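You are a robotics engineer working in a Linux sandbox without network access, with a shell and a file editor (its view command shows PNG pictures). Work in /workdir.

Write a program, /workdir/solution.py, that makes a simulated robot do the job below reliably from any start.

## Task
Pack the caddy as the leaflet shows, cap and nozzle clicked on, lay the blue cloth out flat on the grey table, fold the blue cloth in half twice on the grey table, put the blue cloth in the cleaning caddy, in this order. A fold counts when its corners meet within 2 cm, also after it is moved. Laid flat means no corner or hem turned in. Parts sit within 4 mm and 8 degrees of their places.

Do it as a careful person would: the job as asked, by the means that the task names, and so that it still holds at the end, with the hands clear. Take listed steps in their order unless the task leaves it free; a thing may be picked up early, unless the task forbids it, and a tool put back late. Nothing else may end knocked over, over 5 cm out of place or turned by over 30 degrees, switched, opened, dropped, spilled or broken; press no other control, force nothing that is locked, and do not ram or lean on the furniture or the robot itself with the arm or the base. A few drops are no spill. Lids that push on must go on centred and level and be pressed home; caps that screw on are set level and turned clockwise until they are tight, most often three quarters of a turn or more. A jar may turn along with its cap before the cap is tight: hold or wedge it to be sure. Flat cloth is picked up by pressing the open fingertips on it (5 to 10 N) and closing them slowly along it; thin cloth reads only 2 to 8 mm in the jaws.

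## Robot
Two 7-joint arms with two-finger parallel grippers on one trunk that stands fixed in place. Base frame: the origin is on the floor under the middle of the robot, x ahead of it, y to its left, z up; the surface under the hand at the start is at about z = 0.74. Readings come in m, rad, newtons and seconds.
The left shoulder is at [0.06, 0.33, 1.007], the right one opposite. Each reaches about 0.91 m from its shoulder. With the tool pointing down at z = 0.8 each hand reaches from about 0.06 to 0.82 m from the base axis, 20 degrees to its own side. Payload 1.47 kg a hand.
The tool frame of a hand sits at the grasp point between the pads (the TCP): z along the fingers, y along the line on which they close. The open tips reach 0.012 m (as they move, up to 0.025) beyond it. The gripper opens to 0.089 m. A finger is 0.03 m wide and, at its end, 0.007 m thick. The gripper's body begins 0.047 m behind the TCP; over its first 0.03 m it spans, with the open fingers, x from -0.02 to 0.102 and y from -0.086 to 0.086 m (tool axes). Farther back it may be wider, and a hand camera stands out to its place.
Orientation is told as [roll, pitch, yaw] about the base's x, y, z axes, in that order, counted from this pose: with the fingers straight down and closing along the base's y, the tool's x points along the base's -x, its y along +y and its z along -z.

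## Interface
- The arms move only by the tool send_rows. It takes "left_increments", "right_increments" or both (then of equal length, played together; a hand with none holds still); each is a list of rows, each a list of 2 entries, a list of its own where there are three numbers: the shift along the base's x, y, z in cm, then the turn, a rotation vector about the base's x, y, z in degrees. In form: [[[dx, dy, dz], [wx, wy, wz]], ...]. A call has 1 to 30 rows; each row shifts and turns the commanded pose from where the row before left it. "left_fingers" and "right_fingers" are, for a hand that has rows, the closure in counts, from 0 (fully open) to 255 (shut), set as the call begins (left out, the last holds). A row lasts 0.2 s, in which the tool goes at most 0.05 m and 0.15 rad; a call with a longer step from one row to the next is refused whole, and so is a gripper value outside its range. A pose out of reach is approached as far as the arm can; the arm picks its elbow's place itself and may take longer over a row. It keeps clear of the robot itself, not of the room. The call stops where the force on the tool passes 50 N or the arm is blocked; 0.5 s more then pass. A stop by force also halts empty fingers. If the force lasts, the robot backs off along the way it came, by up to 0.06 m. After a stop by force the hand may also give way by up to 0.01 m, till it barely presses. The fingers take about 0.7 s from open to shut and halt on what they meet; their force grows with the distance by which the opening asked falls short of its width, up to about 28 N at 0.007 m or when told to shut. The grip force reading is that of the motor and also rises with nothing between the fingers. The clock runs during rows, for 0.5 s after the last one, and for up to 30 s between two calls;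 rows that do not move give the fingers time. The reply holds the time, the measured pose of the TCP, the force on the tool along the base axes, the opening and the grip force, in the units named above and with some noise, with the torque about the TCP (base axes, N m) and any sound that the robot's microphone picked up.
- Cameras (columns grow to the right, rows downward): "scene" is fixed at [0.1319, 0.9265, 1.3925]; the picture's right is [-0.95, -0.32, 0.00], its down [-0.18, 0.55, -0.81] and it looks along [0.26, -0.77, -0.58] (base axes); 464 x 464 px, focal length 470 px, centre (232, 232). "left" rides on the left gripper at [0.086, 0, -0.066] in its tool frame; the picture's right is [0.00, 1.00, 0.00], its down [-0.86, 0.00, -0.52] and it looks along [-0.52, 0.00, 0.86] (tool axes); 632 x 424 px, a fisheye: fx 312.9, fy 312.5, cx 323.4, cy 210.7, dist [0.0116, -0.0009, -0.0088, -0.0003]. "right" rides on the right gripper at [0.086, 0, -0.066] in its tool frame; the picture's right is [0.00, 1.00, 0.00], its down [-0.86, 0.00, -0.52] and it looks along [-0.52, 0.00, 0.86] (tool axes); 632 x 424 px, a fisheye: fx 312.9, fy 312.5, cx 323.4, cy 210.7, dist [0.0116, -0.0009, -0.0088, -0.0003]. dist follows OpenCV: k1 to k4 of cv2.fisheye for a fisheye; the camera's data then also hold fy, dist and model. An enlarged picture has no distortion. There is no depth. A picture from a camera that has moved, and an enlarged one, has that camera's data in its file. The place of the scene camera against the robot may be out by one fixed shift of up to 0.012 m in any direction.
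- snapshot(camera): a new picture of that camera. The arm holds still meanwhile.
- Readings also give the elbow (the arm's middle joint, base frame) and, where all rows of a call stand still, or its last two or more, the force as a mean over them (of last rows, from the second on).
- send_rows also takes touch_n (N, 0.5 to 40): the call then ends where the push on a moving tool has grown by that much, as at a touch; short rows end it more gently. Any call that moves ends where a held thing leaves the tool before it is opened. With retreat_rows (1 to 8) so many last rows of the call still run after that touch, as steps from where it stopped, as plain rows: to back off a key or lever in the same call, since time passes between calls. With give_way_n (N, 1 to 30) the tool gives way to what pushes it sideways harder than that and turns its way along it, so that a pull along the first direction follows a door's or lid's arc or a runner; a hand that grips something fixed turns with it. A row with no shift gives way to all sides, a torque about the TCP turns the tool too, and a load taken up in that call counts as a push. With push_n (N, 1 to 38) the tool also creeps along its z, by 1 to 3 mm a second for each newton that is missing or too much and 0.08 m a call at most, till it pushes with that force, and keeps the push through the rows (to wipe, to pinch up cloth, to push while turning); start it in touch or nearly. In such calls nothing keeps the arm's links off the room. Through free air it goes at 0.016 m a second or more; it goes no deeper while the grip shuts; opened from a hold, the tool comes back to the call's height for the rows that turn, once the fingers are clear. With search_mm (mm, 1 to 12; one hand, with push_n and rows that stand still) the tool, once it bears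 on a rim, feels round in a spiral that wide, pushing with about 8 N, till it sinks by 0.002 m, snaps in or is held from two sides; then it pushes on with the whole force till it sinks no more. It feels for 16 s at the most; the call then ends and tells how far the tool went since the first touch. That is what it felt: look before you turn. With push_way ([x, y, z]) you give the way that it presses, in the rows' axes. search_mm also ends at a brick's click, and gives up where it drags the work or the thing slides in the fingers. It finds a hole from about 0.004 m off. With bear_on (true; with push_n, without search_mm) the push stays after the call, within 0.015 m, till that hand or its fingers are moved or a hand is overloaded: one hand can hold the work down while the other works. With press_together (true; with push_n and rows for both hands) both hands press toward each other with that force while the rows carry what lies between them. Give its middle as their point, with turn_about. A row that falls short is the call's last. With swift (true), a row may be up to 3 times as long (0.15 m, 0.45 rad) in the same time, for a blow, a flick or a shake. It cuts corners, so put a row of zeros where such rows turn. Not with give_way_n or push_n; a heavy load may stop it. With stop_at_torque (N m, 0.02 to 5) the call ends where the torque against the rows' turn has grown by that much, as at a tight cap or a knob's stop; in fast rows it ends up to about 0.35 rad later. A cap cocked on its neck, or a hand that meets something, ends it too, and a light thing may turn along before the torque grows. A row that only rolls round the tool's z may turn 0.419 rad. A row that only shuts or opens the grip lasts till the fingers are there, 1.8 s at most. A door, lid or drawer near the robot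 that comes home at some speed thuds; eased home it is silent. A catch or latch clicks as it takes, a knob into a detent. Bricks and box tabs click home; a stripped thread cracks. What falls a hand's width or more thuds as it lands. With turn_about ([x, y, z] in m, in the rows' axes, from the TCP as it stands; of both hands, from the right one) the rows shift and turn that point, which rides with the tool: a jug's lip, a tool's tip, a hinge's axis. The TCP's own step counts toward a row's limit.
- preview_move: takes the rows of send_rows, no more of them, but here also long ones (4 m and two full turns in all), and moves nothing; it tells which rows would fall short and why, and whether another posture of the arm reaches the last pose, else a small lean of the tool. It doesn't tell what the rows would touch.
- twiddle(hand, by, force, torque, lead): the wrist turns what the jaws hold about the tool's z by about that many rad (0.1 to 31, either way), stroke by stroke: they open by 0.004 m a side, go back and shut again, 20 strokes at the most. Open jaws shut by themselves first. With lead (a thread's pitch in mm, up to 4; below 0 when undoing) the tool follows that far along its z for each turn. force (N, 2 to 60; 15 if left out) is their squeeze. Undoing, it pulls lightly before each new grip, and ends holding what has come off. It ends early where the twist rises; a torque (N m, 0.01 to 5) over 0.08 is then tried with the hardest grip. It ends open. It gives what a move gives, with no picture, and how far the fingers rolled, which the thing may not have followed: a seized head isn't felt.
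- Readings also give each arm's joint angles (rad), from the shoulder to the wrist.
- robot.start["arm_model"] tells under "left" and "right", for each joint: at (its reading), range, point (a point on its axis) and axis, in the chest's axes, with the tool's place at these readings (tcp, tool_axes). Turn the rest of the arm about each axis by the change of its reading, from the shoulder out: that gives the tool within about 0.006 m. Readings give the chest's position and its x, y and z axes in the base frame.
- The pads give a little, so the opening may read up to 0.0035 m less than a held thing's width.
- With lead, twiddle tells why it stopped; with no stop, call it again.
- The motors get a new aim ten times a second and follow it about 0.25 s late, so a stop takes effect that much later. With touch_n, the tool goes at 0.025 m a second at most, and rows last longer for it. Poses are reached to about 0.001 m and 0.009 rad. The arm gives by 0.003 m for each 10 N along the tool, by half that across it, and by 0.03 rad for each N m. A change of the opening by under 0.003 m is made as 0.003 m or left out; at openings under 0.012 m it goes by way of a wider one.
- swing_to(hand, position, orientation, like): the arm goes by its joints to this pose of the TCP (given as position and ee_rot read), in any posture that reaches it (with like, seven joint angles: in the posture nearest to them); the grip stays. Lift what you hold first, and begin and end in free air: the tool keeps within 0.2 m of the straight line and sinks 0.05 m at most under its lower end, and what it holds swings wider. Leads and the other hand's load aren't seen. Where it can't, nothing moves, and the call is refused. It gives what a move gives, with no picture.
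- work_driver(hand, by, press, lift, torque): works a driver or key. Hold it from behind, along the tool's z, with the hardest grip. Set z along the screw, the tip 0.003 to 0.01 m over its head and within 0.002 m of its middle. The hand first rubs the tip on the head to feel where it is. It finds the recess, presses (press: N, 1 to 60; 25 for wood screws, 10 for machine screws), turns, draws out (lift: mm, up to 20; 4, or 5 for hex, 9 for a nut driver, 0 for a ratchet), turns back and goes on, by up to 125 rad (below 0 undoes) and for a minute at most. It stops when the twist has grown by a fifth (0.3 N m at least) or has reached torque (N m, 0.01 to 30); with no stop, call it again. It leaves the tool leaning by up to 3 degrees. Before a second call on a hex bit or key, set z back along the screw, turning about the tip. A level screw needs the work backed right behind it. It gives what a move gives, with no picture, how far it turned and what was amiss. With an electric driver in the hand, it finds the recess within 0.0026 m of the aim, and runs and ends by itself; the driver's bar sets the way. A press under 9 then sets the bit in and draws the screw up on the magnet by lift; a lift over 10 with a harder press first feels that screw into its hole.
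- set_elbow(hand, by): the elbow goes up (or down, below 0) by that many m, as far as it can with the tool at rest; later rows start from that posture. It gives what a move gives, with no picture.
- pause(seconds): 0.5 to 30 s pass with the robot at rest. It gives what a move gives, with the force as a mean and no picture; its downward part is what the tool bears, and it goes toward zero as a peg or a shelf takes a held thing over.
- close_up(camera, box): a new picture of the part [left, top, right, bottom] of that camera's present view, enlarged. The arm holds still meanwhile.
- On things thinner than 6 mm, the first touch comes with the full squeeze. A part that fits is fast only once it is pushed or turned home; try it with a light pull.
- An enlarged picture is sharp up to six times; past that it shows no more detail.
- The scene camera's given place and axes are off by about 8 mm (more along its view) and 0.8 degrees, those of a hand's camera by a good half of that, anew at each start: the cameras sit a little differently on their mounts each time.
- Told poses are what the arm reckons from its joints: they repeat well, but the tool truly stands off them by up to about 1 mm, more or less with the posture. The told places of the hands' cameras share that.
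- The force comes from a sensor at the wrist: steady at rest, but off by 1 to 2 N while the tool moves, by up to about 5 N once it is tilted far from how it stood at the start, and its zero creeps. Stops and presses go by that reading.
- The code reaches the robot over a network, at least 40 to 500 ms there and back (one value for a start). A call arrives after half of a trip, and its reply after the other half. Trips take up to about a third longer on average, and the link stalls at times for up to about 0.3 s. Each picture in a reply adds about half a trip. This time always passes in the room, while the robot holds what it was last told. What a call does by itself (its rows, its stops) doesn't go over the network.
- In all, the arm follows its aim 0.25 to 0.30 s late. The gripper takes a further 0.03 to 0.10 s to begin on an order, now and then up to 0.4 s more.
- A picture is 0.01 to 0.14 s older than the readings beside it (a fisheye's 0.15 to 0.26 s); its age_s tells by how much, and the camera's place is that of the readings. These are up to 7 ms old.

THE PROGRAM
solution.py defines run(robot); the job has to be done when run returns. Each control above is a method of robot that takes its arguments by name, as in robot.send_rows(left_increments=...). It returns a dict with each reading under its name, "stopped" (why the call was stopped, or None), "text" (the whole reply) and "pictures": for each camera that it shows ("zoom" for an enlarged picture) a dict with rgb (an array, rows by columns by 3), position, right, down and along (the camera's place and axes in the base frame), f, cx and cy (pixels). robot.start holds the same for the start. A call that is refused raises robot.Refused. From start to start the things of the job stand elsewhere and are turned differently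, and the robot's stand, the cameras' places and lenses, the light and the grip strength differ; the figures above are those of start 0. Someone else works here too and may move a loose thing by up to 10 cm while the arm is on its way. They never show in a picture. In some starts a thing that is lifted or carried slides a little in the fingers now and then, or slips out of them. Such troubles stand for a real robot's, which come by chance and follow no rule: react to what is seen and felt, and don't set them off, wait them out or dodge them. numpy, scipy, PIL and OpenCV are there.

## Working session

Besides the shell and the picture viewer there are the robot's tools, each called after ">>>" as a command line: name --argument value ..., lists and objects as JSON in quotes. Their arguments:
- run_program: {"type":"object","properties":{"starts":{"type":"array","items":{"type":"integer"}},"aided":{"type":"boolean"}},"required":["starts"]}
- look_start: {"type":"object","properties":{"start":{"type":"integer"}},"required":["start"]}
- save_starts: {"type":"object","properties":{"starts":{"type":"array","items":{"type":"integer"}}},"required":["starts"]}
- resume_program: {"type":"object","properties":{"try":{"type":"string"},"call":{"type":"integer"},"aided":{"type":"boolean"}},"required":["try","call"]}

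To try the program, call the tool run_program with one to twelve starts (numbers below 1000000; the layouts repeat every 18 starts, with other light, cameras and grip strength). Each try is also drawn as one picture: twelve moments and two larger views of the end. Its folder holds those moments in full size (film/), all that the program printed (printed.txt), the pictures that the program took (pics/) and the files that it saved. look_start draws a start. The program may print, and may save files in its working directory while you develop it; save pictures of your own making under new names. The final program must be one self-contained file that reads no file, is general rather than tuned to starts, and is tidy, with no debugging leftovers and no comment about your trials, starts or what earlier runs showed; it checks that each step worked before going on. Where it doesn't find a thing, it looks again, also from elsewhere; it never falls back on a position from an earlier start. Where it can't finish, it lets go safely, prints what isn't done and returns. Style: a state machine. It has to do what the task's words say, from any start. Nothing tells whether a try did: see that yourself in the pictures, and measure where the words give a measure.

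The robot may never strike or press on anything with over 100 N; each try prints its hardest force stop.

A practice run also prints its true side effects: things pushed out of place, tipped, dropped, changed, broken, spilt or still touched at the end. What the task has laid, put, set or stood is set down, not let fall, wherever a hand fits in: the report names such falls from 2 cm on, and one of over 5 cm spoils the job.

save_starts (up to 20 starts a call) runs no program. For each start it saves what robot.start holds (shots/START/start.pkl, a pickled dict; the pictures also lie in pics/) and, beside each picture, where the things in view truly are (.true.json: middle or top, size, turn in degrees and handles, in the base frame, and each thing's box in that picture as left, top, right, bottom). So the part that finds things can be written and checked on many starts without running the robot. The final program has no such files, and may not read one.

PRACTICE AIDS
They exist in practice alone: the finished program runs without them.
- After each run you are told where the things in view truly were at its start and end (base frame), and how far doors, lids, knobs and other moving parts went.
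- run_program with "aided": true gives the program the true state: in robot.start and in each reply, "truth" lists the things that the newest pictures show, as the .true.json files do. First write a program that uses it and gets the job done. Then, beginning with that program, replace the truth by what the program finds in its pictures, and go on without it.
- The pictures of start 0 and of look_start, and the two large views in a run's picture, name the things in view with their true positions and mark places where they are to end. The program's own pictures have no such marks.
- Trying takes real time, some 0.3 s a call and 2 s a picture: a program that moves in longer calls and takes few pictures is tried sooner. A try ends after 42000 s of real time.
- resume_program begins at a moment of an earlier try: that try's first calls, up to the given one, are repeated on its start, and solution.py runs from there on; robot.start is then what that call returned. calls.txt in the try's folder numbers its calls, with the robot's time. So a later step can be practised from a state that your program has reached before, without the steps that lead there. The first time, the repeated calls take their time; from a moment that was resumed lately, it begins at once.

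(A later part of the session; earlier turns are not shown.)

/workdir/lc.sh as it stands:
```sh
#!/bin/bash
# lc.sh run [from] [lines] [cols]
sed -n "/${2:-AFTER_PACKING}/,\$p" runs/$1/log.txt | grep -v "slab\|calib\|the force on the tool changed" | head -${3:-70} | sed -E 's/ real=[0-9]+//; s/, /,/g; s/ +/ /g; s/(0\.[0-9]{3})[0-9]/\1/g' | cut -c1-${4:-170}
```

```bash
cd /workdir
for s in 0 1; do echo == $s; ./lc.sh 034_start$s AFTER_PACKING 90 190; done
```

```text
== 0
#10 t=10 AFTER_PACKING gaps 88.7 88.7 apart 729 open 0.24 top 73 C [[474,104,1],[386,-2,1],[390,-120,1],[540,32,4]]
#10 t=10 FIND_CORNERS gaps 88.7 88.7 apart 729 open 0.24 top 73 C [[474,104,1],[386,-2,1],[390,-120,1],[540,32,4]]
 choose take_hem [('r','C2[ 2 -3] s0.53',''),('l','-- s0.67','P')] out -6 [430 -50] #15 top 0.41/1 -- C2; 0.41/1 -- C2; 0.38/1 -- C2;
#15 t=20 TAKE_HEM gaps 88.7 88.7 apart 300 open 0.24 top 73 C [[474,104,1],[386,-2,1],[390,-120,1],[540,32,4]]
 holds [('r',88.7,1.0468)]
 pinch right C2[ 2 -2] s-0.03 #17
 holds [('r',2.4,0.766)]
 holds [('r',2.4,0.791)]
 holds [('l',88.7,1.0462)]
 pinch left -- s-0.40 #23
 holds [('l',2.7,0.766)]
#26 t=43 HANG_CLOTH gaps 2.7 2.4 apart 160 open 0.26 top 70 C [[488,96,1],[381,8,1],[359,-92,26],[566,28,1]]
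#28 t=50 DRAW_OUT gaps 2.4 2.4 apart 249 open 0.09 top 371 C [[253,141,30],[178,-135,37],[183,-168,354],[248,164,358]]
#30 t=56 FIND_CORNERS gaps 50.3 50.7 apart 244 open 0.93 top 31 C [[264,150,1],[249,-159,1],[595,-208,1],[592,140,2]]
 choose draw_clear [('r','C2[-1 -1] s0.92','')] out -6 [440 -80] #35 top 1.41/1 C3 C2; 1.34/1 C2 C1; 1.23/-1 C3 C0;
#35 t=60 DRAW_CLEAR gaps 88.4 88.7 apart 300 open 0.93 top 31 C [[264,150,1],[249,-159,1],[595,-208,1],[592,140,2]]
 pinch right C2[0 2] s0.53 #37
#41 t=78 FIND_CORNERS gaps 88.4 20.4 apart 469 open 0.98 top 6 C [[310,131,1],[249,-203,1],[587,-292,1],[651,51,3]]
 choose take_hem [('l','C3[-1 1] s0.71',''),('r','C2[ 1 -1] s0.89','')] out -6 [440 -80] #46 top 1.60/1 C3 C2; 1.59/1 C0 C3; 1.46/-1 C3 C0;
#46 t=81 TAKE_HEM gaps 88.4 88.7 apart 299 open 0.98 top 6 C [[310,131,1],[249,-203,1],[587,-292,1],[651,51,3]]
 holds [('l',88.4,1.0463)]
 holds [('r',88.7,1.0467)]
 pinch left C3[0 2] s0.64 #48
 pinch right C2[0 2] s0.24 #49
 holds [('l',2.4,0.766)]
 holds [('r',2.4,0.765)]
#52 t=99 HANG_CLOTH gaps 2.4 2.4 apart 311 open 0.93 top 17 C [[327,126,1],[269,-213,1],[574,-291,1],[641,52,0]]
#54 t=105 DRAW_OUT gaps 2.4 2.4 apart 319 open 0.05 top 369 C [[222,127,32],[193,-207,36],[189,-233,353],[232,108,340]]
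#56 t=112 CHECK_FLAT gaps 50.3 49.6 apart 317 open 0.99 top 9 C [[279,122,1],[253,-221,1],[599,-273,1],[630,78,1]]
 quad len [353 344 351 358] dents [7 4 4 3] tips [6 3 7 3] ['C3[-1 6]','C0[-1 -3]','C1[-2 -3]','C2[-1 0]'] #59
#59 t=117 FIRST_FOLD gaps 88.7 88.7 apart 362 open 0.99 top 9 C [[279,122,1],[253,-221,1],[599,-273,1],[630,78,1]]
 strip [ 0.454 -0.013 0.74 ] turn 75
 holds [('l',88.7,1.1388)]
 holds [('r',88.7,1.0587)]
 pinch left C0[0 0] s0.13 #61
 pinch right C1[1 2] s0.47 #62
 holds [('l',2.4,0.766)]
 holds [('r',2.4,0.766)]
#68 t=138 CLOSE_FIRST_FOLD gaps 2.4 2.4 apart 303 open 0.56 top 96 C [[304,59,81],[629,-27,82],[614,-157,1],[277,-60,17]]
 square C3[-5 -4] s-0.98 #69
 square C2[-3 4] s0.64 #70
#72 t=143 CHECK_FIRST_FOLD gaps 50.0 50.0 apart 301 open 0.50 top 23 MISS 16 11 [ 3 11 12] [ 9 -6 -2]
 quad len [166 358 179 350] dents [2 4 1 6] tips [2 6 3 8] ['--','C0[-5 -2]','C2[1 5]','--'] #75
#75 t=149 SECOND_FOLD gaps 88.7 88.7 apart 415 open 0.50 top 23 MISS 16 11 [ 3 11 12] [ 9 -6 -2]
 holds [('l',6.8,0.766),('r',5.1,0.766)]
#82 t=164 CLOSE_SECOND_FOLD gaps 6.8 5.1 apart 125 open 0.45 top 31 MISS 16 31 [ 2 10 13] [ -2 -8 -30]
 square C0[-20 2] s-3.65 #84
#87 t=173 CHECK_SECOND_FOLD gaps 29.9 30.3 apart 245 open 0.27 top 20 SPREAD xy 12 3d 18 [[0,-6,0],[-1,6,14],[-3,-2,14],[5,2,4]] at [229 -72 741]
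 quad len [182 185 182 182] dents [1 2 5 3] tips [5 1 5 1] ['--','--','C2[-6 -6]','--'] #90
#90 t=179 PUSH_TO_EDGE gaps 88.7 88.7 apart 438 open 0.27 top 20 SPREAD xy 12 3d 18 [[0,-6,0],[-1,6,14],[-3,-2,14],[5,2,4]] at [229 -72 741]
 overhang [226 -91] expected [205 -75] tip [ -1 -55 0] C [[227,-78,741],[226,-66,755],[224,-74,755],[233,-70,745]] #96
 overhang [176 -73] expected [181 -75] tip [ 1 -65 0] C [[184,-64,741],[182,-52,756],[180,-61,756],[188,-55,745]] #98
#98 t=195 TAKE_FOLDED gaps 88.7 80.9 apart 158 open 0.25 top 33 SPREAD xy 12 3d 19 [[1,-6,0],[-2,6,15],[-4,-3,15],[5,3,4]] at [184 -58 741]
 holds [('r',4.1,0.837)]
#106 t=207 STOW_FOLDED gaps 88.7 4.1 apart 161 open 0.22 top 108 SPREAD xy 20 3d 23 [[3,-12,3],[-4,7,14],[-5,-2,18],[6,7,0]] at [226 -45 831]
 stow way 44 own [ 1. -1.] cam -45 ease 0.30
 holds [('r',4.1,1.1498)]
#114 t=232 CHECK_STOWED gaps 88.7 35.4 apart 718 open 0.23 top 45 SPREAD xy 41 3d 42 [[0,-4,11],[1,7,2],[18,8,0],[-18,-12,10]] at [ 591 -326 746]
 change_posture right [ 0.452 -0.431 1.0194] [-0.29 -0.496 -0.005 2.468 0.131 0.84 -0.367]
#118 t=239 FINISH gaps 88.7 88.4 apart 765 open 0.23 top 45 SPREAD xy 41 3d 42 [[0,-4,11],[1,7,2],[18,8,0],[-18,-12,10]] at [ 591 -326 746]
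== 1
#10 t=12 AFTER_PACKING gaps 88.8 88.8 apart 728 open 0.24 top 76 C [[445,136,1],[406,23,1],[403,-119,1],[537,71,2]]
#10 t=12 FIND_CORNERS gaps 88.8 88.8 apart 728 open 0.24 top 76 C [[445,136,1],[406,23,1],[403,-119,1],[537,71,2]]
 choose draw_clear [('l','-- s0.68','P')] out 0 [430 60] #15 top 0.44/1 -- C2; 0.39/1 -- C2; 0.38/1 -- C2;
#15 t=25 DRAW_CLEAR gaps 88.8 88.8 apart 299 open 0.24 top 76 C [[445,136,1],[406,23,1],[403,-119,1],[537,71,2]]
 pinch left -- s-0.26 #17
#21 t=46 FIND_CORNERS gaps 19.6 88.8 apart 350 open 0.31 top 63 C [[443,137,1],[407,23,1],[423,-127,3],[541,156,2]]
 choose draw_clear [('l','-- s0.85','P')] out 0 [430 60] #26 top 0.36/1 -- C2; 0.36/1 -- C2; 0.34/1 -- --;
#26 t=52 DRAW_CLEAR gaps 88.8 88.8 apart 299 open 0.31 top 63 C [[443,137,1],[407,23,1],[423,-127,3],[541,156,2]]
 pinch left -- s0.39 #28
#32 t=71 FIND_CORNERS gaps 19.6 88.8 apart 324 open 0.32 top 70 C [[442,138,1],[407,23,1],[520,-108,12],[513,232,2]]
 choose take_hem [('l','C3[-1 0] s0.38',''),('r','C2[-2 0] s0.45','')] out 0 [460 80] #37 top 1.03/1 C3 C2; 0.43/1 -- C2; 0.40/1 -- C2;
#37 t=75 TAKE_HEM gaps 88.4 88.8 apart 300 open 0.32 top 70 C [[442,138,1],[407,23,1],[520,-108,12],[513,232,2]]
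 holds [('l',88.4,1.0455)]
 holds [('r',88.8,1.0467)]
 pinch left C3[0 1] s0.17 #39
 pinch right C2[-1 -6] s0.03 #40
 holds [('l',2.4,0.766)]
 holds [('r',2.4,0.765)]
#43 t=93 HANG_CLOTH gaps 2.4 2.4 apart 298 open 0.33 top 67 C [[442,140,1],[407,23,1],[508,-102,1],[505,221,1]]
#45 t=100 DRAW_OUT gaps 2.4 2.4 apart 328 open 0.07 top 371 C [[228,265,34],[217,-69,41],[226,-97,354],[226,259,354]]
#47 t=107 CHECK_FLAT gaps 50.0 50.0 apart 325 open 0.99 top 5 C [[283,267,1],[288,-78,1],[637,-91,1],[636,259,1]]
 quad len [349 346 349 353] dents [5 4 3 2] tips [6 3 7 1] ['C3[-5 5]','C0[-1 -2]','C1[-5 -2]','C2[-5 2]'] #50
#50 t=111 FIRST_FOLD gaps 88.8 88.8 apart 406 open 0.99 top 5 C [[283,267,1],[288,-78,1],[637,-91,1],[636,259,1]]
 strip [0.469 0.014 0.74 ] turn 75
 holds [('l',88.8,1.1381)]
 holds [('r',88.8,1.0594)]
 pinch left C0[0 0] s0.06 #52
 pinch right C1[ 0 -1] s-0.07 #53
 holds [('l',2.7,0.766)]
 holds [('r',2.4,0.766)]
#59 t=142 CLOSE_FIRST_FOLD gaps 2.7 2.4 apart 305 open 0.56 top 96 C [[314,90,81],[643,2,81],[630,-122,1],[293,-36,8]]
 square C3[-4 -2] s0.79 #60
 square C2[-1 3] s0.73 #61
#63 t=147 CHECK_FIRST_FOLD gaps 50.4 50.4 apart 305 open 0.51 top 9 MISS 6 6 [ 6 0 -1] [ 3 -5 -2]
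 quad len [178 352 174 358] dents [0 1 0 3] tips [5 0 2 4] ['--','C0[-2 2]','C1[0 0]','--'] #66
#66 t=153 SECOND_FOLD gaps 88.4 88.4 apart 335 open 0.51 top 9 MISS 6 6 [ 6 0 -1] [ 3 -5 -2]
 holds [('l',7.2,0.766),('r',7.2,0.766)]
#73 t=171 CLOSE_SECOND_FOLD gaps 7.2 7.2 apart 125 open 0.47 top 22 MISS 6 6 [ 6 -1 -1] [-1 -2 -6]
 square C0[-2 4] s-0.14 #75
#78 t=179 CHECK_SECOND_FOLD gaps 30.4 30.0 apart 247 open 0.27 top 19 SPREAD xy 8 3d 11 [[-4,1,2],[-1,1,11],[3,-3,9],[3,1,0]] at [286 -37 741]
 quad len [178 180 178 179] dents [0 0 2 0] tips [2 1 2 3] ['--','--','C0[-2 -2]','--'] #81
#81 t=186 PUSH_TO_EDGE gaps 88.8 88.4 apart 356 open 0.27 top 19 SPREAD xy 8 3d 11 [[-4,1,2],[-1,1,11],[3,-3,9],[3,1,0]] at [286 -37 741]
 overhang [208 -25] expected [205 -19] tip [ 0 -2 1] C [[208,-19,743],[210,-19,752],[215,-23,750],[214,-19,741]] #87
 overhang [182 -19] expected [181 -18] tip [ 0 -7 0] C [[182,-13,743],[185,-13,752],[189,-17,750],[189,-13,741]] #89
#89 t=205 TAKE_FOLDED gaps 88.8 80.4 apart 168 open 0.26 top 20 SPREAD xy 8 3d 11 [[-4,1,2],[-1,1,11],[3,-3,9],[3,1,0]] at [186 -14 741]
 holds [('r',4.4,0.838)]
#97 t=217 STOW_FOLDED gaps 88.8 4.4 apart 170 open 0.22 top 99 SPREAD xy 8 3d 14 [[-2,2,10],[-3,2,12],[0,-3,10],[5,0,0]] at [230 -3 828]
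 stow way 89 own [-1. -1.] cam 0 ease 0.24
 holds [('r',4.4,1.1501)]
#105 t=244 CHECK_STOWED gaps 88.8 35.2 apart 526 open 0.22 top 68 SPREAD xy 27 3d 27 [[-2,-2,10],[-3,5,2],[7,11,0],[-1,-15,2]] at [ 409 -163 772]
#107 t=247 FINISH gaps 88.8 88.8 apart 627 open 0.22 top 68 SPREAD xy 27 3d 27 [[-2,-2,10],[-3,5,2],[7,11,0],[-1,-15,2]] at [ 409 -163 772]
 change_posture right [ 0.250 -0.640 1.0199] [-1.033 -0.389 0.014 2.272 0.002 1.255 -0.424]
```

```bash
cd /workdir && for s in 2 5 7 9 10 13; do echo == $s; ./lc.sh 034_start$s FIRST_FOLD 90 175 | grep -v "pinch \|strip\|square"; done
```

```text
== 2
#48 t=96 FIRST_FOLD gaps 88.8 88.3 apart 403 open 0.98 top 5 C [[281,-155,1],[636,-147,1],[637,204,1],[285,196,5]]
 holds [('l',88.8,1.1388)]
 holds [('r',88.3,1.0593)]
 holds [('l',2.8,0.766)]
 holds [('r',3.2,0.766)]
#57 t=122 CLOSE_FIRST_FOLD gaps 2.8 3.2 apart 311 open 0.56 top 97 C [[632,-19,80],[589,-138,9],[254,-48,5],[306,69,98]]
#61 t=126 CHECK_FIRST_FOLD gaps 50.4 50.4 apart 311 open 0.52 top 16 MISS 6 16 [1 6 0] [ -5 -11 -11]
 quad len [174 356 181 359] dents [5 2 2 7] tips [6 7 3 9] ['--','C3[-7 -1]','C1[ 2 -2]','--'] #64
#64 t=132 SECOND_FOLD gaps 88.8 88.3 apart 362 open 0.52 top 16 MISS 6 16 [1 6 0] [ -5 -11 -11]
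 holds [('l',10.3,0.766),('r',6.9,0.766)]
#71 t=148 CLOSE_SECOND_FOLD gaps 10.3 6.9 apart 125 open 0.47 top 23 MISS 8 16 [ 2 7 -4] [ -7 -10 -11]
#76 t=156 CHECK_SECOND_FOLD gaps 29.9 30.4 apart 247 open 0.27 top 23 SPREAD xy 17 3d 26 [[-3,1,19],[8,3,19],[-6,-8,0],[0,4,10]] at [246 -40 741]
 quad len [178 186 180 176] dents [1 6 4 2] tips [3 7 5 2] ['--','--','C2[-2 6]','--'] #79
#79 t=162 PUSH_TO_EDGE gaps 88.8 88.8 apart 403 open 0.27 top 23 SPREAD xy 17 3d 26 [[-3,1,19],[8,3,19],[-6,-8,0],[0,4,10]] at [246 -40 741]
 overhang [208 -45] expected [205 -31] tip [ 1 -12 0] C [[211,-29,759],[222,-27,760],[209,-38,741],[214,-26,751]] #85
 overhang [184 -37] expected [181 -36] tip [ 0 -25 0] C [[185,-21,759],[197,-19,760],[184,-29,741],[189,-18,751]] #87
 overhang [183 -37] expected [181 -37] tip [ 0 -26 0] C [[183,-20,759],[195,-18,760],[183,-30,741],[187,-18,751]] #89
 overhang [180 -36] expected [181 -37] tip [ 1 -25 0] C [[181,-20,758],[193,-18,760],[184,-30,741],[185,-17,751]] #91
#91 t=182 TAKE_FOLDED gaps 88.8 80.0 apart 166 open 0.26 top 22 SPREAD xy 15 3d 24 [[-5,1,17],[7,3,19],[-2,-9,0],[-1,4,10]] at [186 -21 741]
 holds [('r',4.4,0.837)]
#99 t=194 STOW_FOLDED gaps 88.8 4.4 apart 169 open 0.22 top 105 SPREAD xy 14 3d 19 [[-4,3,12],[2,2,7],[4,-10,0],[-2,4,7]] at [226 -5 834]
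 stow way 23 own [-1. -1.] cam -66 ease 0.30
 holds [('r',4.4,1.1505)]
#107 t=221 CHECK_STOWED gaps 88.8 35.2 apart 653 open 0.25 top 61 SPREAD xy 18 3d 18 [[3,5,5],[8,-1,0],[-7,-10,7],[-6,6,6]] at [ 588 -254 768]
#109 t=224 FINISH gaps 88.8 88.3 apart 664 open 0.25 top 61 SPREAD xy 18 3d 18 [[3,5,5],[8,-1,0],[-7,-10,7],[-6,6,6]] at [ 588 -254 768]
== 5
#28 t=66 FIRST_FOLD gaps 88.8 88.8 apart 386 open 0.98 top 6 C [[331,250,1],[267,-88,1],[602,-177,1],[675,166,1]]
 holds [('l',88.8,1.1388)]
 holds [('r',88.8,1.0591)]
 holds [('l',3.2,0.765)]
 holds [('r',2.7,0.766)]
#37 t=96 CLOSE_FIRST_FOLD gaps 2.7 2.4 apart 304 open 0.56 top 96 C [[317,82,80],[645,-4,81],[631,-132,3],[293,-43,8]]
#41 t=101 CHECK_FIRST_FOLD gaps 49.6 50.4 apart 304 open 0.52 top 9 MISS 7 8 [ 7 0 -1] [ 7 -4 -2]
 quad len [177 356 175 357] dents [0 1 1 2] tips [5 1 2 3] ['--','C0[-1 4]','C1[6 2]','--'] #44
#44 t=107 SECOND_FOLD gaps 88.8 88.4 apart 352 open 0.52 top 9 MISS 7 8 [ 7 0 -1] [ 7 -4 -2]
 holds [('l',8.0,0.766),('r',7.6,0.766)]
#51 t=125 CLOSE_SECOND_FOLD gaps 8.0 7.6 apart 125 open 0.47 top 22 MISS 7 5 [ 7 0 -1] [ 0 -3 -5]
#56 t=134 CHECK_SECOND_FOLD gaps 30.0 29.6 apart 247 open 0.27 top 19 SPREAD xy 8 3d 13 [[-5,-1,2],[-2,3,12],[3,0,12],[4,-1,0]] at [290 -48 741]
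 quad len [179 179 184 178] dents [0 3 1 1] tips [2 4 3 2] ['--','--','C0[-3 3]','--'] #59
#59 t=140 PUSH_TO_EDGE gaps 88.8 88.8 apart 371 open 0.27 top 19 SPREAD xy 8 3d 13 [[-5,-1,2],[-2,3,12],[3,0,12],[4,-1,0]] at [290 -48 741]
 overhang [209 -37] expected [205 -27] tip [ 1 -9 1] C [[210,-30,743],[212,-26,753],[215,-29,753],[217,-30,741]] #65
 overhang [182 -31] expected [181 -30] tip [ -1 -20 0] C [[182,-24,743],[185,-20,753],[188,-23,753],[190,-24,741]] #67
#67 t=160 TAKE_FOLDED gaps 88.8 80.0 apart 171 open 0.26 top 19 SPREAD xy 8 3d 13 [[-4,-1,2],[-1,3,12],[2,0,12],[4,-1,0]] at [186 -23 741]
 holds [('r',4.4,0.836)]
#75 t=173 STOW_FOLDED gaps 88.8 4.4 apart 173 open 0.22 top 100 SPREAD xy 7 3d 14 [[-2,-1,10],[-2,3,12],[-1,0,11],[4,-1,0]] at [228 -8 829]
 stow way -20 own [ 1. -1.] cam 69 ease 0.30
 holds [('r',4.4,1.1504)]
#82 t=197 CHECK_STOWED gaps 88.8 35.2 apart 816 open 0.27 top 21 SPREAD xy 6 3d 13 [[3,-2,2],[-1,-2,11],[-1,3,13],[0,1,0]] at [ 552 -443 746]
#84 t=202 FINISH gaps 88.8 88.8 apart 712 open 0.27 top 21 SPREAD xy 6 3d 13 [[3,-2,2],[-1,-2,11],[-1,3,13],[0,1,0]] at [ 552 -443 746]
== 7
#28 t=62 FIRST_FOLD gaps 88.7 88.7 apart 505 open 0.98 top 11 C [[282,190,1],[286,-154,1],[633,-171,1],[630,173,11]]
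 holds [('l',88.7,1.1389)]
 holds [('r',88.7,1.058)]
 holds [('l',2.5,0.766)]
 holds [('r',2.5,0.765)]
#37 t=89 CLOSE_FIRST_FOLD gaps 2.5 2.5 apart 302 open 0.56 top 95 C [[315,84,81],[643,-2,81],[627,-129,1],[298,-38,5]]
#41 t=94 CHECK_FIRST_FOLD gaps 50.0 50.3 apart 303 open 0.51 top 9 MISS 9 8 [ 9 -2 -2] [ 8 -2 -2]
 quad len [175 357 177 357] dents [1 1 2 3] tips [5 2 1 3] ['--','C0[0 3]','C2[1 2]','--'] #44
#44 t=101 SECOND_FOLD gaps 88.7 88.7 apart 506 open 0.51 top 9 MISS 9 8 [ 9 -2 -2] [ 8 -2 -2]
 holds [('l',8.4,0.766),('r',6.5,0.767)]
#51 t=120 CLOSE_SECOND_FOLD gaps 8.4 6.5 apart 125 open 0.47 top 22 MISS 9 7 [ 9 -2 -2] [ 0 -2 -7]
#56 t=130 CHECK_SECOND_FOLD gaps 30.4 29.6 apart 247 open 0.26 top 19 SPREAD xy 10 3d 16 [[-4,-2,2],[0,2,10],[-2,3,13],[6,-4,0]] at [283 -36 741]
 quad len [179 180 182 178] dents [1 1 1 2] tips [3 2 3 2] ['--','--','C0[-2 1]','--'] #59
#59 t=136 PUSH_TO_EDGE gaps 88.7 88.7 apart 529 open 0.26 top 19 SPREAD xy 10 3d 16 [[-4,-2,2],[0,2,10],[-2,3,13],[6,-4,0]] at [283 -36 741]
 overhang [222 -29] expected [205 -16] tip [0 2 0] C [[222,-21,743],[226,-16,751],[224,-15,754],[232,-22,741]] #65
 overhang [183 -19] expected [181 -17] tip [ 0 -6 1] C [[183,-11,743],[186,-5,751],[184,-4,753],[192,-12,740]] #67
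#67 t=156 TAKE_FOLDED gaps 88.7 80.0 apart 158 open 0.24 top 31 SPREAD xy 11 3d 17 [[-3,-3,3],[0,3,11],[-2,4,13],[6,-4,0]] at [186 -8 740]
 holds [('r',4.0,0.837)]
#75 t=171 STOW_FOLDED gaps 88.7 4.0 apart 161 open 0.21 top 102 SPREAD xy 10 3d 17 [[-2,-2,10],[-1,3,10],[-3,3,14],[5,-4,0]] at [228 7 829]
 stow way -10 own [ 1. -1.] cam -100 ease 0.30
 holds [('r',4.0,1.151)]
#83 t=201 CHECK_STOWED gaps 88.7 35.2 apart 915 open 0.27 top 47 SPREAD xy 27 3d 29 [[1,3,6],[5,1,2],[11,0,0],[-16,-5,11]] at [ 581 -537 746]
#85 t=208 FINISH gaps 88.7 88.7 apart 859 open 0.27 top 47 SPREAD xy 27 3d 29 [[1,3,6],[5,1,2],[11,0,0],[-16,-5,11]] at [ 581 -537 746]
== 9
#28 t=53 FIRST_FOLD gaps 88.9 88.9 apart 415 open 0.98 top 9 C [[279,169,1],[289,-173,1],[636,-189,1],[630,161,1]]
 holds [('l',88.9,1.1378)]
 holds [('r',88.9,1.0589)]
 holds [('l',2.5,0.766)]
 holds [('r',2.9,0.766)]
#37 t=75 CLOSE_FIRST_FOLD gaps 2.5 2.5 apart 299 open 0.56 top 96 C [[298,103,80],[627,33,81],[624,-97,1],[283,-22,19]]
#41 t=79 CHECK_FIRST_FOLD gaps 50.0 50.0 apart 300 open 0.51 top 10 MISS 4 11 [ 4 0 -1] [ 9 -6 -2]
 quad len [176 357 175 357] dents [0 1 2 2] tips [4 1 2 3] ['--','C0[0 3]','C2[1 2]','--'] #44
#44 t=85 SECOND_FOLD gaps 88.9 88.9 apart 453 open 0.51 top 10 MISS 4 11 [ 4 0 -1] [ 9 -6 -2]
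 holds [('l',8.3,0.766),('r',6.8,0.766)]
#51 t=100 CLOSE_SECOND_FOLD gaps 8.3 6.8 apart 125 open 0.47 top 22 MISS 3 9 [ 3 0 -1] [-1 -7 -6]
#56 t=108 CHECK_SECOND_FOLD gaps 29.9 29.5 apart 248 open 0.27 top 20 SPREAD xy 9 3d 18 [[-1,-4,2],[1,3,9],[-3,5,16],[3,-3,0]] at [272 -29 741]
 quad len [179 183 181 180] dents [0 1 6 2] tips [3 1 6 3] ['--','--','C0[-5 1]','--'] #59
#59 t=113 PUSH_TO_EDGE gaps 88.6 88.9 apart 480 open 0.27 top 20 SPREAD xy 9 3d 18 [[-1,-4,2],[1,3,9],[-3,5,16],[3,-3,0]] at [272 -29 741]
 overhang [226 -44] expected [205 -24] tip [ 0 -10 -1] C [[228,-42,743],[228,-35,749],[224,-33,756],[231,-41,741]] #65
 overhang [180 -42] expected [181 -38] tip [ 1 -27 1] C [[185,-39,743],[185,-32,749],[182,-30,756],[188,-38,741]] #67
#67 t=130 TAKE_FOLDED gaps 88.6 79.9 apart 159 open 0.25 top 32 SPREAD xy 10 3d 18 [[0,-4,2],[0,3,8],[-3,5,15],[3,-3,0]] at [185 -35 741]
 holds [('r',4.3,0.836)]
#75 t=141 STOW_FOLDED gaps 88.6 4.3 apart 162 open 0.22 top 105 SPREAD xy 11 3d 16 [[1,-5,5],[-1,3,7],[-4,5,12],[4,-4,0]] at [226 -16 834]
 stow way 30 own [ 1. -1.] cam -59 ease 0.30
 holds [('r',4.0,1.1505)]
#83 t=167 CHECK_STOWED gaps 88.6 35.3 apart 752 open 0.25 top 47 SPREAD xy 18 3d 18 [[-1,-1,0],[1,3,0],[5,6,0],[-6,-9,1]] at [ 627 -346 755]
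 change_posture right [ 0.462 -0.430 1.0199] [-0.279 -0.461 -0.003 2.44 0.124 0.831 -0.353]
#87 t=174 FINISH gaps 88.6 88.9 apart 766 open 0.25 top 47 SPREAD xy 18 3d 18 [[-1,-1,0],[1,3,0],[5,6,0],[-6,-9,1]] at [ 627 -346 755]
== 10
#33 t=69 FIRST_FOLD gaps 88.8 88.8 apart 421 open 0.98 top 12 C [[323,134,1],[258,-202,1],[595,-290,1],[661,47,12]]
 holds [('l',88.8,1.1388)]
 holds [('r',88.8,1.0594)]
 holds [('l',2.3,0.765)]
 holds [('r',2.3,0.766)]
#42 t=93 CLOSE_FIRST_FOLD gaps 2.3 2.3 apart 301 open 0.56 top 97 C [[303,72,81],[628,-15,82],[614,-144,4],[286,-53,1]]
#46 t=98 CHECK_FIRST_FOLD gaps 50.4 50.1 apart 300 open 0.51 top 18 MISS 9 9 [2 9 0] [ 1 -9 -2]
 quad len [180 351 173 356] dents [1 3 3 7] tips [10 3 6 7] ['--','C0[-3 3]','C1[ 4 -3]','--'] #49
#49 t=104 SECOND_FOLD gaps 88.4 88.8 apart 485 open 0.51 top 18 MISS 9 9 [2 9 0] [ 1 -9 -2]
 holds [('l',7.5,0.766),('r',6.8,0.767)]
#56 t=120 CLOSE_SECOND_FOLD gaps 7.5 6.8 apart 125 open 0.47 top 21 MISS 9 7 [2 9 0] [-1 -5 -6]
#61 t=129 CHECK_SECOND_FOLD gaps 30.0 30.4 apart 247 open 0.26 top 24 SPREAD xy 13 3d 17 [[-3,-3,0],[1,1,12],[4,-5,10],[-1,8,0]] at [272 -60 741]
 quad len [178 182 177 179] dents [1 3 3 2] tips [3 3 5 1] ['--','--','C0[-5 -2]','--'] #64
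#64 t=135 PUSH_TO_EDGE gaps 88.8 88.8 apart 508 open 0.26 top 24 SPREAD xy 13 3d 17 [[-3,-3,0],[1,1,12],[4,-5,10],[-1,8,0]] at [272 -60 741]
 overhang [210 -59] expected [205 -53] tip [ 0 -37 0] C [[211,-53,741],[215,-50,753],[218,-56,751],[213,-43,741]] #70
 overhang [184 -54] expected [181 -53] tip [ 0 -42 0] C [[184,-49,740],[187,-45,756],[191,-51,754],[186,-39,738]] #72
 overhang [183 -53] expected [181 -53] tip [ 0 -42 0] C [[184,-49,740],[186,-44,761],[189,-50,758],[186,-38,738]] #74
#74 t=156 TAKE_FOLDED gaps 88.8 80.0 apart 164 open 0.26 top 24 SPREAD xy 12 3d 23 [[-2,-4,2],[0,1,23],[3,-5,20],[0,7,0]] at [186 -45 738]
 holds [('r',4.0,0.837)]
#82 t=169 STOW_FOLDED gaps 88.8 4.0 apart 166 open 0.22 top 96 SPREAD xy 17 3d 18 [[-2,-2,6],[-2,0,7],[1,-7,7],[3,10,0]] at [230 -34 830]
 stow way -41 own [ 1. -1.] cam 48 ease 0.30
 holds [('r',4.0,1.15)]
#90 t=193 CHECK_STOWED gaps 88.8 35.2 apart 997 open 0.26 top 23 SPREAD xy 10 3d 18 [[2,-3,2],[-1,0,16],[3,5,15],[-5,-2,0]] at [ 542 -631 746]
 change_posture right [ 0.393 -0.532 1.0198] [-0.616 -0.513 -0.028 2.464 0.246 0.925 -0.768]
#94 t=200 FINISH gaps 88.8 88.4 apart 864 open 0.26 top 23 SPREAD xy 10 3d 18 [[2,-3,2],[-1,0,16],[3,5,15],[-5,-2,0]] at [ 542 -631 746]
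== 13
#62 t=151 FIRST_FOLD gaps 88.4 88.7 apart 356 open 0.96 top 41 C [[641,183,1],[312,177,1],[297,-175,1],[645,-171,2]]
 holds [('l',88.4,1.1388)]
 holds [('r',88.7,1.0587)]
 holds [('l',2.4,0.765)]
 holds [('r',2.0,0.766)]
#71 t=176 CLOSE_FIRST_FOLD gaps 2.4 1.7 apart 314 open 0.60 top 96 C [[234,-28,1],[297,76,80],[629,-13,81],[564,-139,19]]
#75 t=181 CHECK_FIRST_FOLD gaps 49.6 50.0 apart 315 open 0.52 top 17 MISS 18 12 [ 4 18 1] [-13 0 0]
 quad len [177 363 177 357] dents [6 2 2 4] tips [7 6 3 7] ['--','C0[-5 3]','C3[ 2 -4]','--'] #78
#78 t=187 SECOND_FOLD gaps 88.7 88.7 apart 350 open 0.52 top 17 MISS 18 12 [ 4 18 1] [-13 0 0]
 holds [('l',7.5,0.766),('r',5.4,0.767)]
#85 t=204 CLOSE_SECOND_FOLD gaps 7.5 5.4 apart 124 open 0.47 top 23 MISS 18 7 [ 4 18 1] [-3 -6 4]
#90 t=212 CHECK_SECOND_FOLD gaps 29.6 29.6 apart 247 open 0.27 top 24 SPREAD xy 25 3d 26 [[-9,-6,0],[-5,13,0],[2,-3,10],[13,-5,8]] at [237 -32 741]
 quad len [178 182 183 183] dents [5 6 0 1] tips [4 6 6 2] ['--','--','C0[-5 2]','--'] #93
#93 t=218 PUSH_TO_EDGE gaps 88.7 88.7 apart 394 open 0.27 top 24 SPREAD xy 25 3d 26 [[-9,-6,0],[-5,13,0],[2,-3,10],[13,-5,8]] at [237 -32 741]
 overhang [210 -39] expected [205 -30] tip [ -1 -11 0] C [[211,-31,741],[215,-13,741],[222,-28,751],[233,-30,749]] #99
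 overhang [185 -31] expected [181 -30] tip [ 1 -19 0] C [[184,-23,741],[187,-3,741],[194,-18,751],[204,-20,749]] #101
 overhang [183 -31] expected [181 -30] tip [ 0 -19 0] C [[183,-23,741],[182,-4,742],[190,-18,750],[201,-20,749]] #103
 overhang [183 -30] expected [181 -30] tip [ 0 -19 0] C [[183,-23,741],[182,-4,742],[189,-17,751],[199,-19,749]] #105
#105 t=240 TAKE_FOLDED gaps 88.7 79.9 apart 164 open 0.26 top 25 SPREAD xy 22 3d 23 [[-5,-7,0],[-6,12,1],[1,-1,10],[11,-3,8]] at [188 -16 741]
 holds [('r',4.1,0.837)]
#113 t=253 STOW_FOLDED gaps 88.7 4.1 apart 166 open 0.21 top 100 SPREAD xy 18 3d 20 [[-3,-6,7],[-4,12,9],[1,-1,6],[6,-4,0]] at [228 -1 832]
 stow way 73 own [ 1. -1.] cam -16 ease 0.30
 holds [('r',3.7,1.15)]
#121 t=280 CHECK_STOWED gaps 88.7 34.7 apart 575 open 0.25 top 53 SPREAD xy 28 3d 28 [[-1,-3,7],[-15,-1,5],[2,2,1],[13,1,0]] at [ 503 -198 746]
GIVEUP dev limit
```

```bash
cd /workdir && for s in 3 4 8 14; do echo == $s; ./lc.sh 034_start$s AFTER_PACKING 90 200 | grep -v "strip\|square\|holds .*88\.\|AFTER_PACK" | sed -E 's/gaps [0-9.]+ [0-9.]+ //'; done
```

```text
== 3
#10 t=11 FIND_CORNERS apart 730 open 0.25 top 67 C [[404,68,1],[307,9,1],[276,-135,1],[471,-32,1]]
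 choose take_hem [('r','C2[1 0] s0.83',''),('l','-- s0.38','P')] out 0 [430 -15] #15 top 0.41/1 -- C2; 0.40/1 -- C2; 0.39/1 -- C2;
#15 t=23 TAKE_HEM apart 300 open 0.25 top 67 C [[404,68,1],[307,9,1],[276,-135,1],[471,-32,1]]
 pinch right C2[1 0] s0.86 #17
 holds [('r',3.2,0.766)]
 holds [('r',3.2,0.792)]
 pinch left -- s-0.57 #23
 holds [('l',2.3,0.766)]
#26 t=53 HANG_CLOTH apart 189 open 0.28 top 58 C [[413,58,1],[306,17,1],[244,-107,28],[497,-38,5]]
#28 t=60 DRAW_OUT apart 247 open 0.09 top 373 C [[234,176,36],[186,-128,36],[197,-153,356],[238,119,362]]
#30 t=67 FIND_CORNERS apart 243 open 0.87 top 35 C [[278,196,1],[256,-144,1],[606,-148,1],[578,161,1]]
 choose take_hem [('l','C2[0 0] s0.80',''),('r','C1[3 0] s0.57','')] out 6 [460 -40] #35 top 1.39/1 C2 C1; 1.07/-1 C1 C2; 0.51/1 C2 --;
#35 t=70 TAKE_HEM apart 299 open 0.87 top 35 C [[278,196,1],[256,-144,1],[606,-148,1],[578,161,1]]
 pinch left C2[0 0] s0.38 #37
 pinch right C1[ 1 -1] s0.10 #38
 holds [('l',2.3,0.766)]
 holds [('r',2.3,0.766)]
#41 t=88 HANG_CLOTH apart 308 open 0.85 top 34 C [[275,185,1],[260,-128,3],[606,-134,1],[580,159,1]]
#43 t=94 DRAW_OUT apart 315 open 0.06 top 370 C [[240,-249,31],[246,-239,355],[209,112,352],[189,94,37]]
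#45 t=101 CHECK_FLAT apart 311 open 1.00 top 12 C [[300,-242,1],[650,-197,1],[615,151,1],[270,105,12]]
 quad len [354 351 351 353] dents [1 3 4 1] tips [1 5 2 6] ['C2[ 1 -2]','C3[-6 3]','C0[2 1]','C1[ 1 -6]'] #48
#48 t=106 FIRST_FOLD apart 415 open 1.00 top 12 C [[300,-242,1],[650,-197,1],[615,151,1],[270,105,12]]
 pinch left C3[-2 6] s-0.53 #50
 pinch right C0[-1 1] s0.27 #51
 holds [('l',2.9,0.766)]
 holds [('r',2.9,0.766)]
#57 t=129 CLOSE_FIRST_FOLD apart 311 open 0.52 top 96 C [[637,-53,80],[605,-120,10],[275,-61,5],[338,45,97]]
#61 t=133 CHECK_FIRST_FOLD apart 311 open 0.50 top 24 MISS 8 32 [1 8 0] [-27 -9 -15]
 quad len [180 343 172 364] dents [ 1 25 3 2] tips [ 6 4 29 5] ['--','C2[ 2 -2]','C0[ -4 -19]','--'] #64
#64 t=139 SECOND_FOLD apart 443 open 0.50 top 24 MISS 8 32 [1 8 0] [-27 -9 -15]
 holds [('l',3.2,0.766),('r',1.6,0.765)]
#71 t=156 CLOSE_SECOND_FOLD apart 126 open 0.47 top 30 MISS 39 32 [-38 -2 10] [-28 -8 -15]
#76 t=164 CHECK_SECOND_FOLD apart 248 open 0.28 top 29 SPREAD xy 34 3d 36 [[-17,10,11],[5,0,7],[-3,-6,0],[15,-4,2]] at [263 -46 741]
 quad len [175 179 203 194] dents [ 1 17 10 2] tips [ 1 16 11 13] ['--','--','C0[-11 -6]','--'] #79
#79 t=170 FIND_CORNERS apart 435 open 0.28 top 29 SPREAD xy 34 3d 36 [[-17,10,11],[5,0,7],[-3,-6,0],[15,-4,2]] at [263 -46 741]
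 choose take_hem [('r','C0[-1 1] s0.13',''),('l','-- s0.76','P')] out 0 [430 -15] #84 top 0.44/1 -- --; 0.43/1 -- --; 0.43/1 -- --;
#84 t=175 TAKE_HEM apart 299 open 0.28 top 29 SPREAD xy 34 3d 36 [[-17,10,11],[5,0,7],[-3,-6,0],[15,-4,2]] at [263 -46 741]
 pinch right C0[-3 0] s-0.33 #86
 holds [('r',3.6,0.768)]
 holds [('r',3.2,0.793)]
 pinch left None #92
#94 t=197 FIND_CORNERS apart 231 open 0.28 top 24 SPREAD xy 38 3d 40 [[-17,11,14],[-1,-1,9],[1,-6,0],[17,-5,2]] at [220 -42 741]
 choose take_hem [('r','-- s0.63',''),('l','-- s0.41','P')] out -180 [460 -15] #99 top 0.48/1 -- --; 0.48/1 -- --; 0.47/1 -- --;
#99 t=201 TAKE_HEM apart 299 open 0.28 top 24 SPREAD xy 38 3d 40 [[-17,11,14],[-1,-1,9],[1,-6,0],[17,-5,2]] at [220 -42 741]
 pinch right -- s0.32 #101
 holds [('r',4.4,0.768)]
 holds [('r',4.4,0.795)]
 pinch left None #107
#109 t=226 FIND_CORNERS apart 246 open 0.29 top 23 SPREAD xy 41 3d 41 [[-21,9,11],[0,-5,4],[3,-4,0],[19,-1,4]] at [251 -97 741]
 choose take_hem [('r','C0[1 0] s0.50',''),('l','-- s0.88','P')] out 0 [430 -15] #114 top 0.48/1 -- C0; 0.48/1 -- C0; 0.47/1 -- C0;
#114 t=232 TAKE_HEM apart 299 open 0.29 top 23 SPREAD xy 41 3d 41 [[-21,9,11],[0,-5,4],[3,-4,0],[19,-1,4]] at [251 -97 741]
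GIVEUP dev limit
== 4
#10 t=12 FIND_CORNERS apart 729 open 0.26 top 73 C [[447,132,1],[374,61,1],[345,-113,1],[520,69,2]]
#13 t=23 WIDEN_GAP apart 301 open 0.26 top 73 C [[447,132,1],[374,61,1],[345,-113,1],[520,69,2]]
#17 t=38 FIND_CORNERS apart 1011 open 0.26 top 73 C [[447,132,1],[374,61,1],[345,-113,1],[520,69,2]]
#20 t=44 WIDEN_GAP apart 299 open 0.26 top 73 C [[447,132,1],[374,61,1],[345,-113,1],[520,69,2]]
#24 t=62 FIND_CORNERS apart 1012 open 0.26 top 73 C [[447,132,1],[374,61,1],[345,-113,1],[520,69,2]]
 choose take_hem [('r','C2[0 0] s0.20',''),('l','-- s0.53','P')] out -12 [430 80] #29 top 0.26/1 -- C2; 0.23/1 -- C2; 0.22/1 C3 --;
#29 t=67 TAKE_HEM apart 300 open 0.26 top 73 C [[447,132,1],[374,61,1],[345,-113,1],[520,69,2]]
 pinch right C2[1 0] s-0.50 #31
 holds [('r',2.7,0.766)]
 holds [('r',2.7,0.791)]
 pinch left -- s-0.15 #37
 holds [('l',2.3,0.765)]
#40 t=92 HANG_CLOTH apart 177 open 0.28 top 62 C [[446,128,1],[374,62,1],[313,-99,31],[543,56,2]]
#42 t=98 DRAW_OUT apart 217 open 0.11 top 373 C [[256,286,21],[153,38,39],[178,12,360],[269,214,321]]
#44 t=104 FIND_CORNERS apart 213 open 0.88 top 36 C [[309,332,1],[237,0,1],[573,-79,1],[606,204,1]]
 choose take_hem [('r','C2[ 0 -1] s0.61',''),('l','-- s0.91','P')] out -12 [430 80] #49 top 1.27/1 C0 --; 0.44/1 -- C2; 0.43/1 -- C2;
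#49 t=108 TAKE_HEM apart 300 open 0.88 top 36 C [[309,332,1],[237,0,1],[573,-79,1],[606,204,1]]
 pinch right C2[ 1 -1] s-0.43 #51
 holds [('r',2.7,0.766)]
 holds [('r',2.7,0.79)]
 pinch left -- s0.20 #57
 holds [('l',2.3,0.765)]
#60 t=136 HANG_CLOTH apart 174 open 0.86 top 43 C [[352,306,1],[252,-25,1],[552,-112,29],[630,135,1]]
#62 t=142 DRAW_OUT apart 194 open 0.10 top 372 C [[252,286,14],[166,34,37],[181,20,358],[232,217,300]]
#64 t=148 FIND_CORNERS apart 190 open 0.79 top 36 C [[324,317,1],[265,-25,1],[604,-69,10],[586,134,1]]
 choose take_hem [('l','C1[0 0] s0.13',''),('r','C2[4 0] s0.26','')] out 168 [480 70] #69 top 0.54/-1 C1 C2; 0.48/1 C0 --; 0.48/1 C0 --;
#69 t=152 TAKE_HEM apart 299 open 0.79 top 36 C [[324,317,1],[265,-25,1],[604,-69,10],[586,134,1]]
GIVEUP dev limit
== 8
#10 t=12 FIND_CORNERS apart 728 open 0.28 top 72 C [[477,78,1],[372,5,1],[369,-109,1],[568,27,6]]
#13 t=24 WIDEN_GAP apart 300 open 0.28 top 72 C [[477,78,1],[372,5,1],[369,-109,1],[568,27,6]]
#18 t=41 FIND_CORNERS apart 907 open 0.28 top 72 C [[477,78,1],[372,5,1],[369,-109,1],[568,27,6]]
#21 t=45 WIDEN_GAP apart 300 open 0.28 top 72 C [[477,78,1],[372,5,1],[369,-109,1],[568,27,6]]
#26 t=63 FIND_CORNERS apart 963 open 0.28 top 72 C [[477,78,1],[372,5,1],[369,-109,1],[568,27,6]]
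 choose take_hem [('l','C3[-2 0] s0.62',''),('r','C2[3 2] s0.80','')] out -24 [470 10] #31 top 0.75/1 C3 C2; 0.46/1 C3 --; 0.45/1 C3 --;
#31 t=67 TAKE_HEM apart 300 open 0.28 top 72 C [[477,78,1],[372,5,1],[369,-109,1],[568,27,6]]
 pinch left C3[-1 4] s0.45 #33
 pinch right C2[1 0] s0.11 #34
 holds [('l',1.5,0.766)]
 holds [('r',2.5,0.767)]
#37 t=85 HANG_CLOTH apart 195 open 0.28 top 66 C [[477,78,1],[372,6,1],[382,-97,2],[553,23,3]]
#39 t=92 DRAW_OUT apart 332 open 0.07 top 369 C [[310,242,5],[172,-50,37],[183,-62,354],[329,269,356]]
#41 t=99 CHECK_FLAT apart 328 open 0.95 top 34 C [[381,222,1],[233,-93,1],[546,-226,1],[679,102,2]]
 quad len [328 343 354 360] dents [ 1 12 7 1] tips [ 2 5 13 9] ['C3[-7 0]','C0[-15 -1]','C1[-14 4]','C2[-4 -7]'] #44
#44 t=105 FIND_CORNERS apart 373 open 0.95 top 34 C [[381,222,1],[233,-93,1],[546,-226,1],[679,102,2]]
 choose draw_clear [('r','C2[2 1] s0.66','')] out -24 [470 10] #49 top 1.47/1 C3 C2; 1.23/1 C0 C3; 0.52/1 C3 --;
#49 t=110 DRAW_CLEAR apart 299 open 0.95 top 34 C [[381,222,1],[233,-93,1],[546,-226,1],[679,102,2]]
 pinch right C2[1 3] s0.63 #51
#55 t=131 FIND_CORNERS apart 486 open 0.96 top 38 C [[400,183,1],[227,-121,1],[506,-308,2],[697,-12,2]]
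 choose take_hem [('l','C0[-2 -1] s0.78',''),('r','C3[4 2] s0.64','')] out -18 [460 -15] #60 top 1.47/1 C0 C3; 0.64/1 C3 C2; 0.54/1 C0 --;
#60 t=134 TAKE_HEM apart 300 open 0.96 top 38 C [[400,183,1],[227,-121,1],[506,-308,2],[697,-12,2]]
GIVEUP dev limit
== 14
#10 t=14 FIND_CORNERS apart 728 open 0.29 top 64 C [[431,231,1],[339,173,1],[301,52,1],[519,174,4]]
#13 t=27 WIDEN_GAP apart 301 open 0.29 top 64 C [[431,231,1],[339,173,1],[301,52,1],[519,174,4]]
#17 t=45 FIND_CORNERS apart 985 open 0.29 top 64 C [[431,231,1],[339,173,1],[301,52,1],[519,174,4]]
#20 t=51 WIDEN_GAP apart 300 open 0.29 top 64 C [[431,231,1],[339,173,1],[301,52,1],[519,174,4]]
#24 t=69 FIND_CORNERS apart 986 open 0.29 top 64 C [[431,231,1],[339,173,1],[301,52,1],[519,174,4]]
 choose take_hem [('l','C3[-1 0] s0.53',''),('r','C2[0 0] s0.71','')] out 12 [460 40] #29 top 0.60/1 C3 C2; 0.42/1 C3 --; 0.40/1 -- C2;
#29 t=75 TAKE_HEM apart 300 open 0.29 top 64 C [[431,231,1],[339,173,1],[301,52,1],[519,174,4]]
 pinch left C3[0 2] s0.14 #31
 pinch right C2[ 1 -1] s0.01 #32
 holds [('l',1.1,0.766)]
 holds [('r',1.1,0.766)]
#35 t=99 HANG_CLOTH apart 207 open 0.28 top 58 C [[432,231,1],[339,174,1],[314,38,1],[508,170,0]]
#37 t=106 DRAW_OUT apart 349 open 0.21 top 358 C [[130,222,27],[334,175,1],[156,209,25],[200,178,351]]
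#39 t=113 CHECK_FLAT apart 345 open 0.37 top 42 C [[216,256,33],[381,181,1],[221,233,36],[546,251,6]]
 quad None #45
#45 t=123 FIND_CORNERS apart 528 open 0.37 top 42 C [[216,256,33],[381,181,1],[221,233,36],[546,251,6]]
 choose draw_clear [('l','C0[-13 -9] s0.37','')] out 6 [450 40] #50 top 0.39/1 C0 --; 0.38/1 C0 --; 0.37/1 C0 --;
#50 t=129 DRAW_CLEAR apart 298 open 0.37 top 42 C [[216,256,33],[381,181,1],[221,233,36],[546,251,6]]
 pinch left C0[-21 3] s-0.45 #52
 #55 send_rows TEXT left hand out of reach,approached as far as the arm can: row 8 (row 8: joint 4 at its end (1 is at the shoulder); short by 0.004 m and 0.0 rad)
#56 t=152 FIND_CORNERS apart 318 open 0.36 top 44 C [[250,275,1],[377,179,1],[237,282,5],[540,240,9]]
 change_posture left [0.310 0.390 1.0203] [-0.337 -1.171 -0.003 2.812 0.134 1.138 -0.375]
 choose take_hem [('r','-- s-0.40',''),('l','-- s0.72','P')] out -168 [430 30] #63 top 0.20/1 C2 --; 0.19/1 C2 --; 0.18/1 C2 --;
#63 t=158 TAKE_HEM apart 300 open 0.36 top 44 C [[250,275,1],[377,179,1],[237,282,5],[540,240,9]]
GIVEUP dev limit
```

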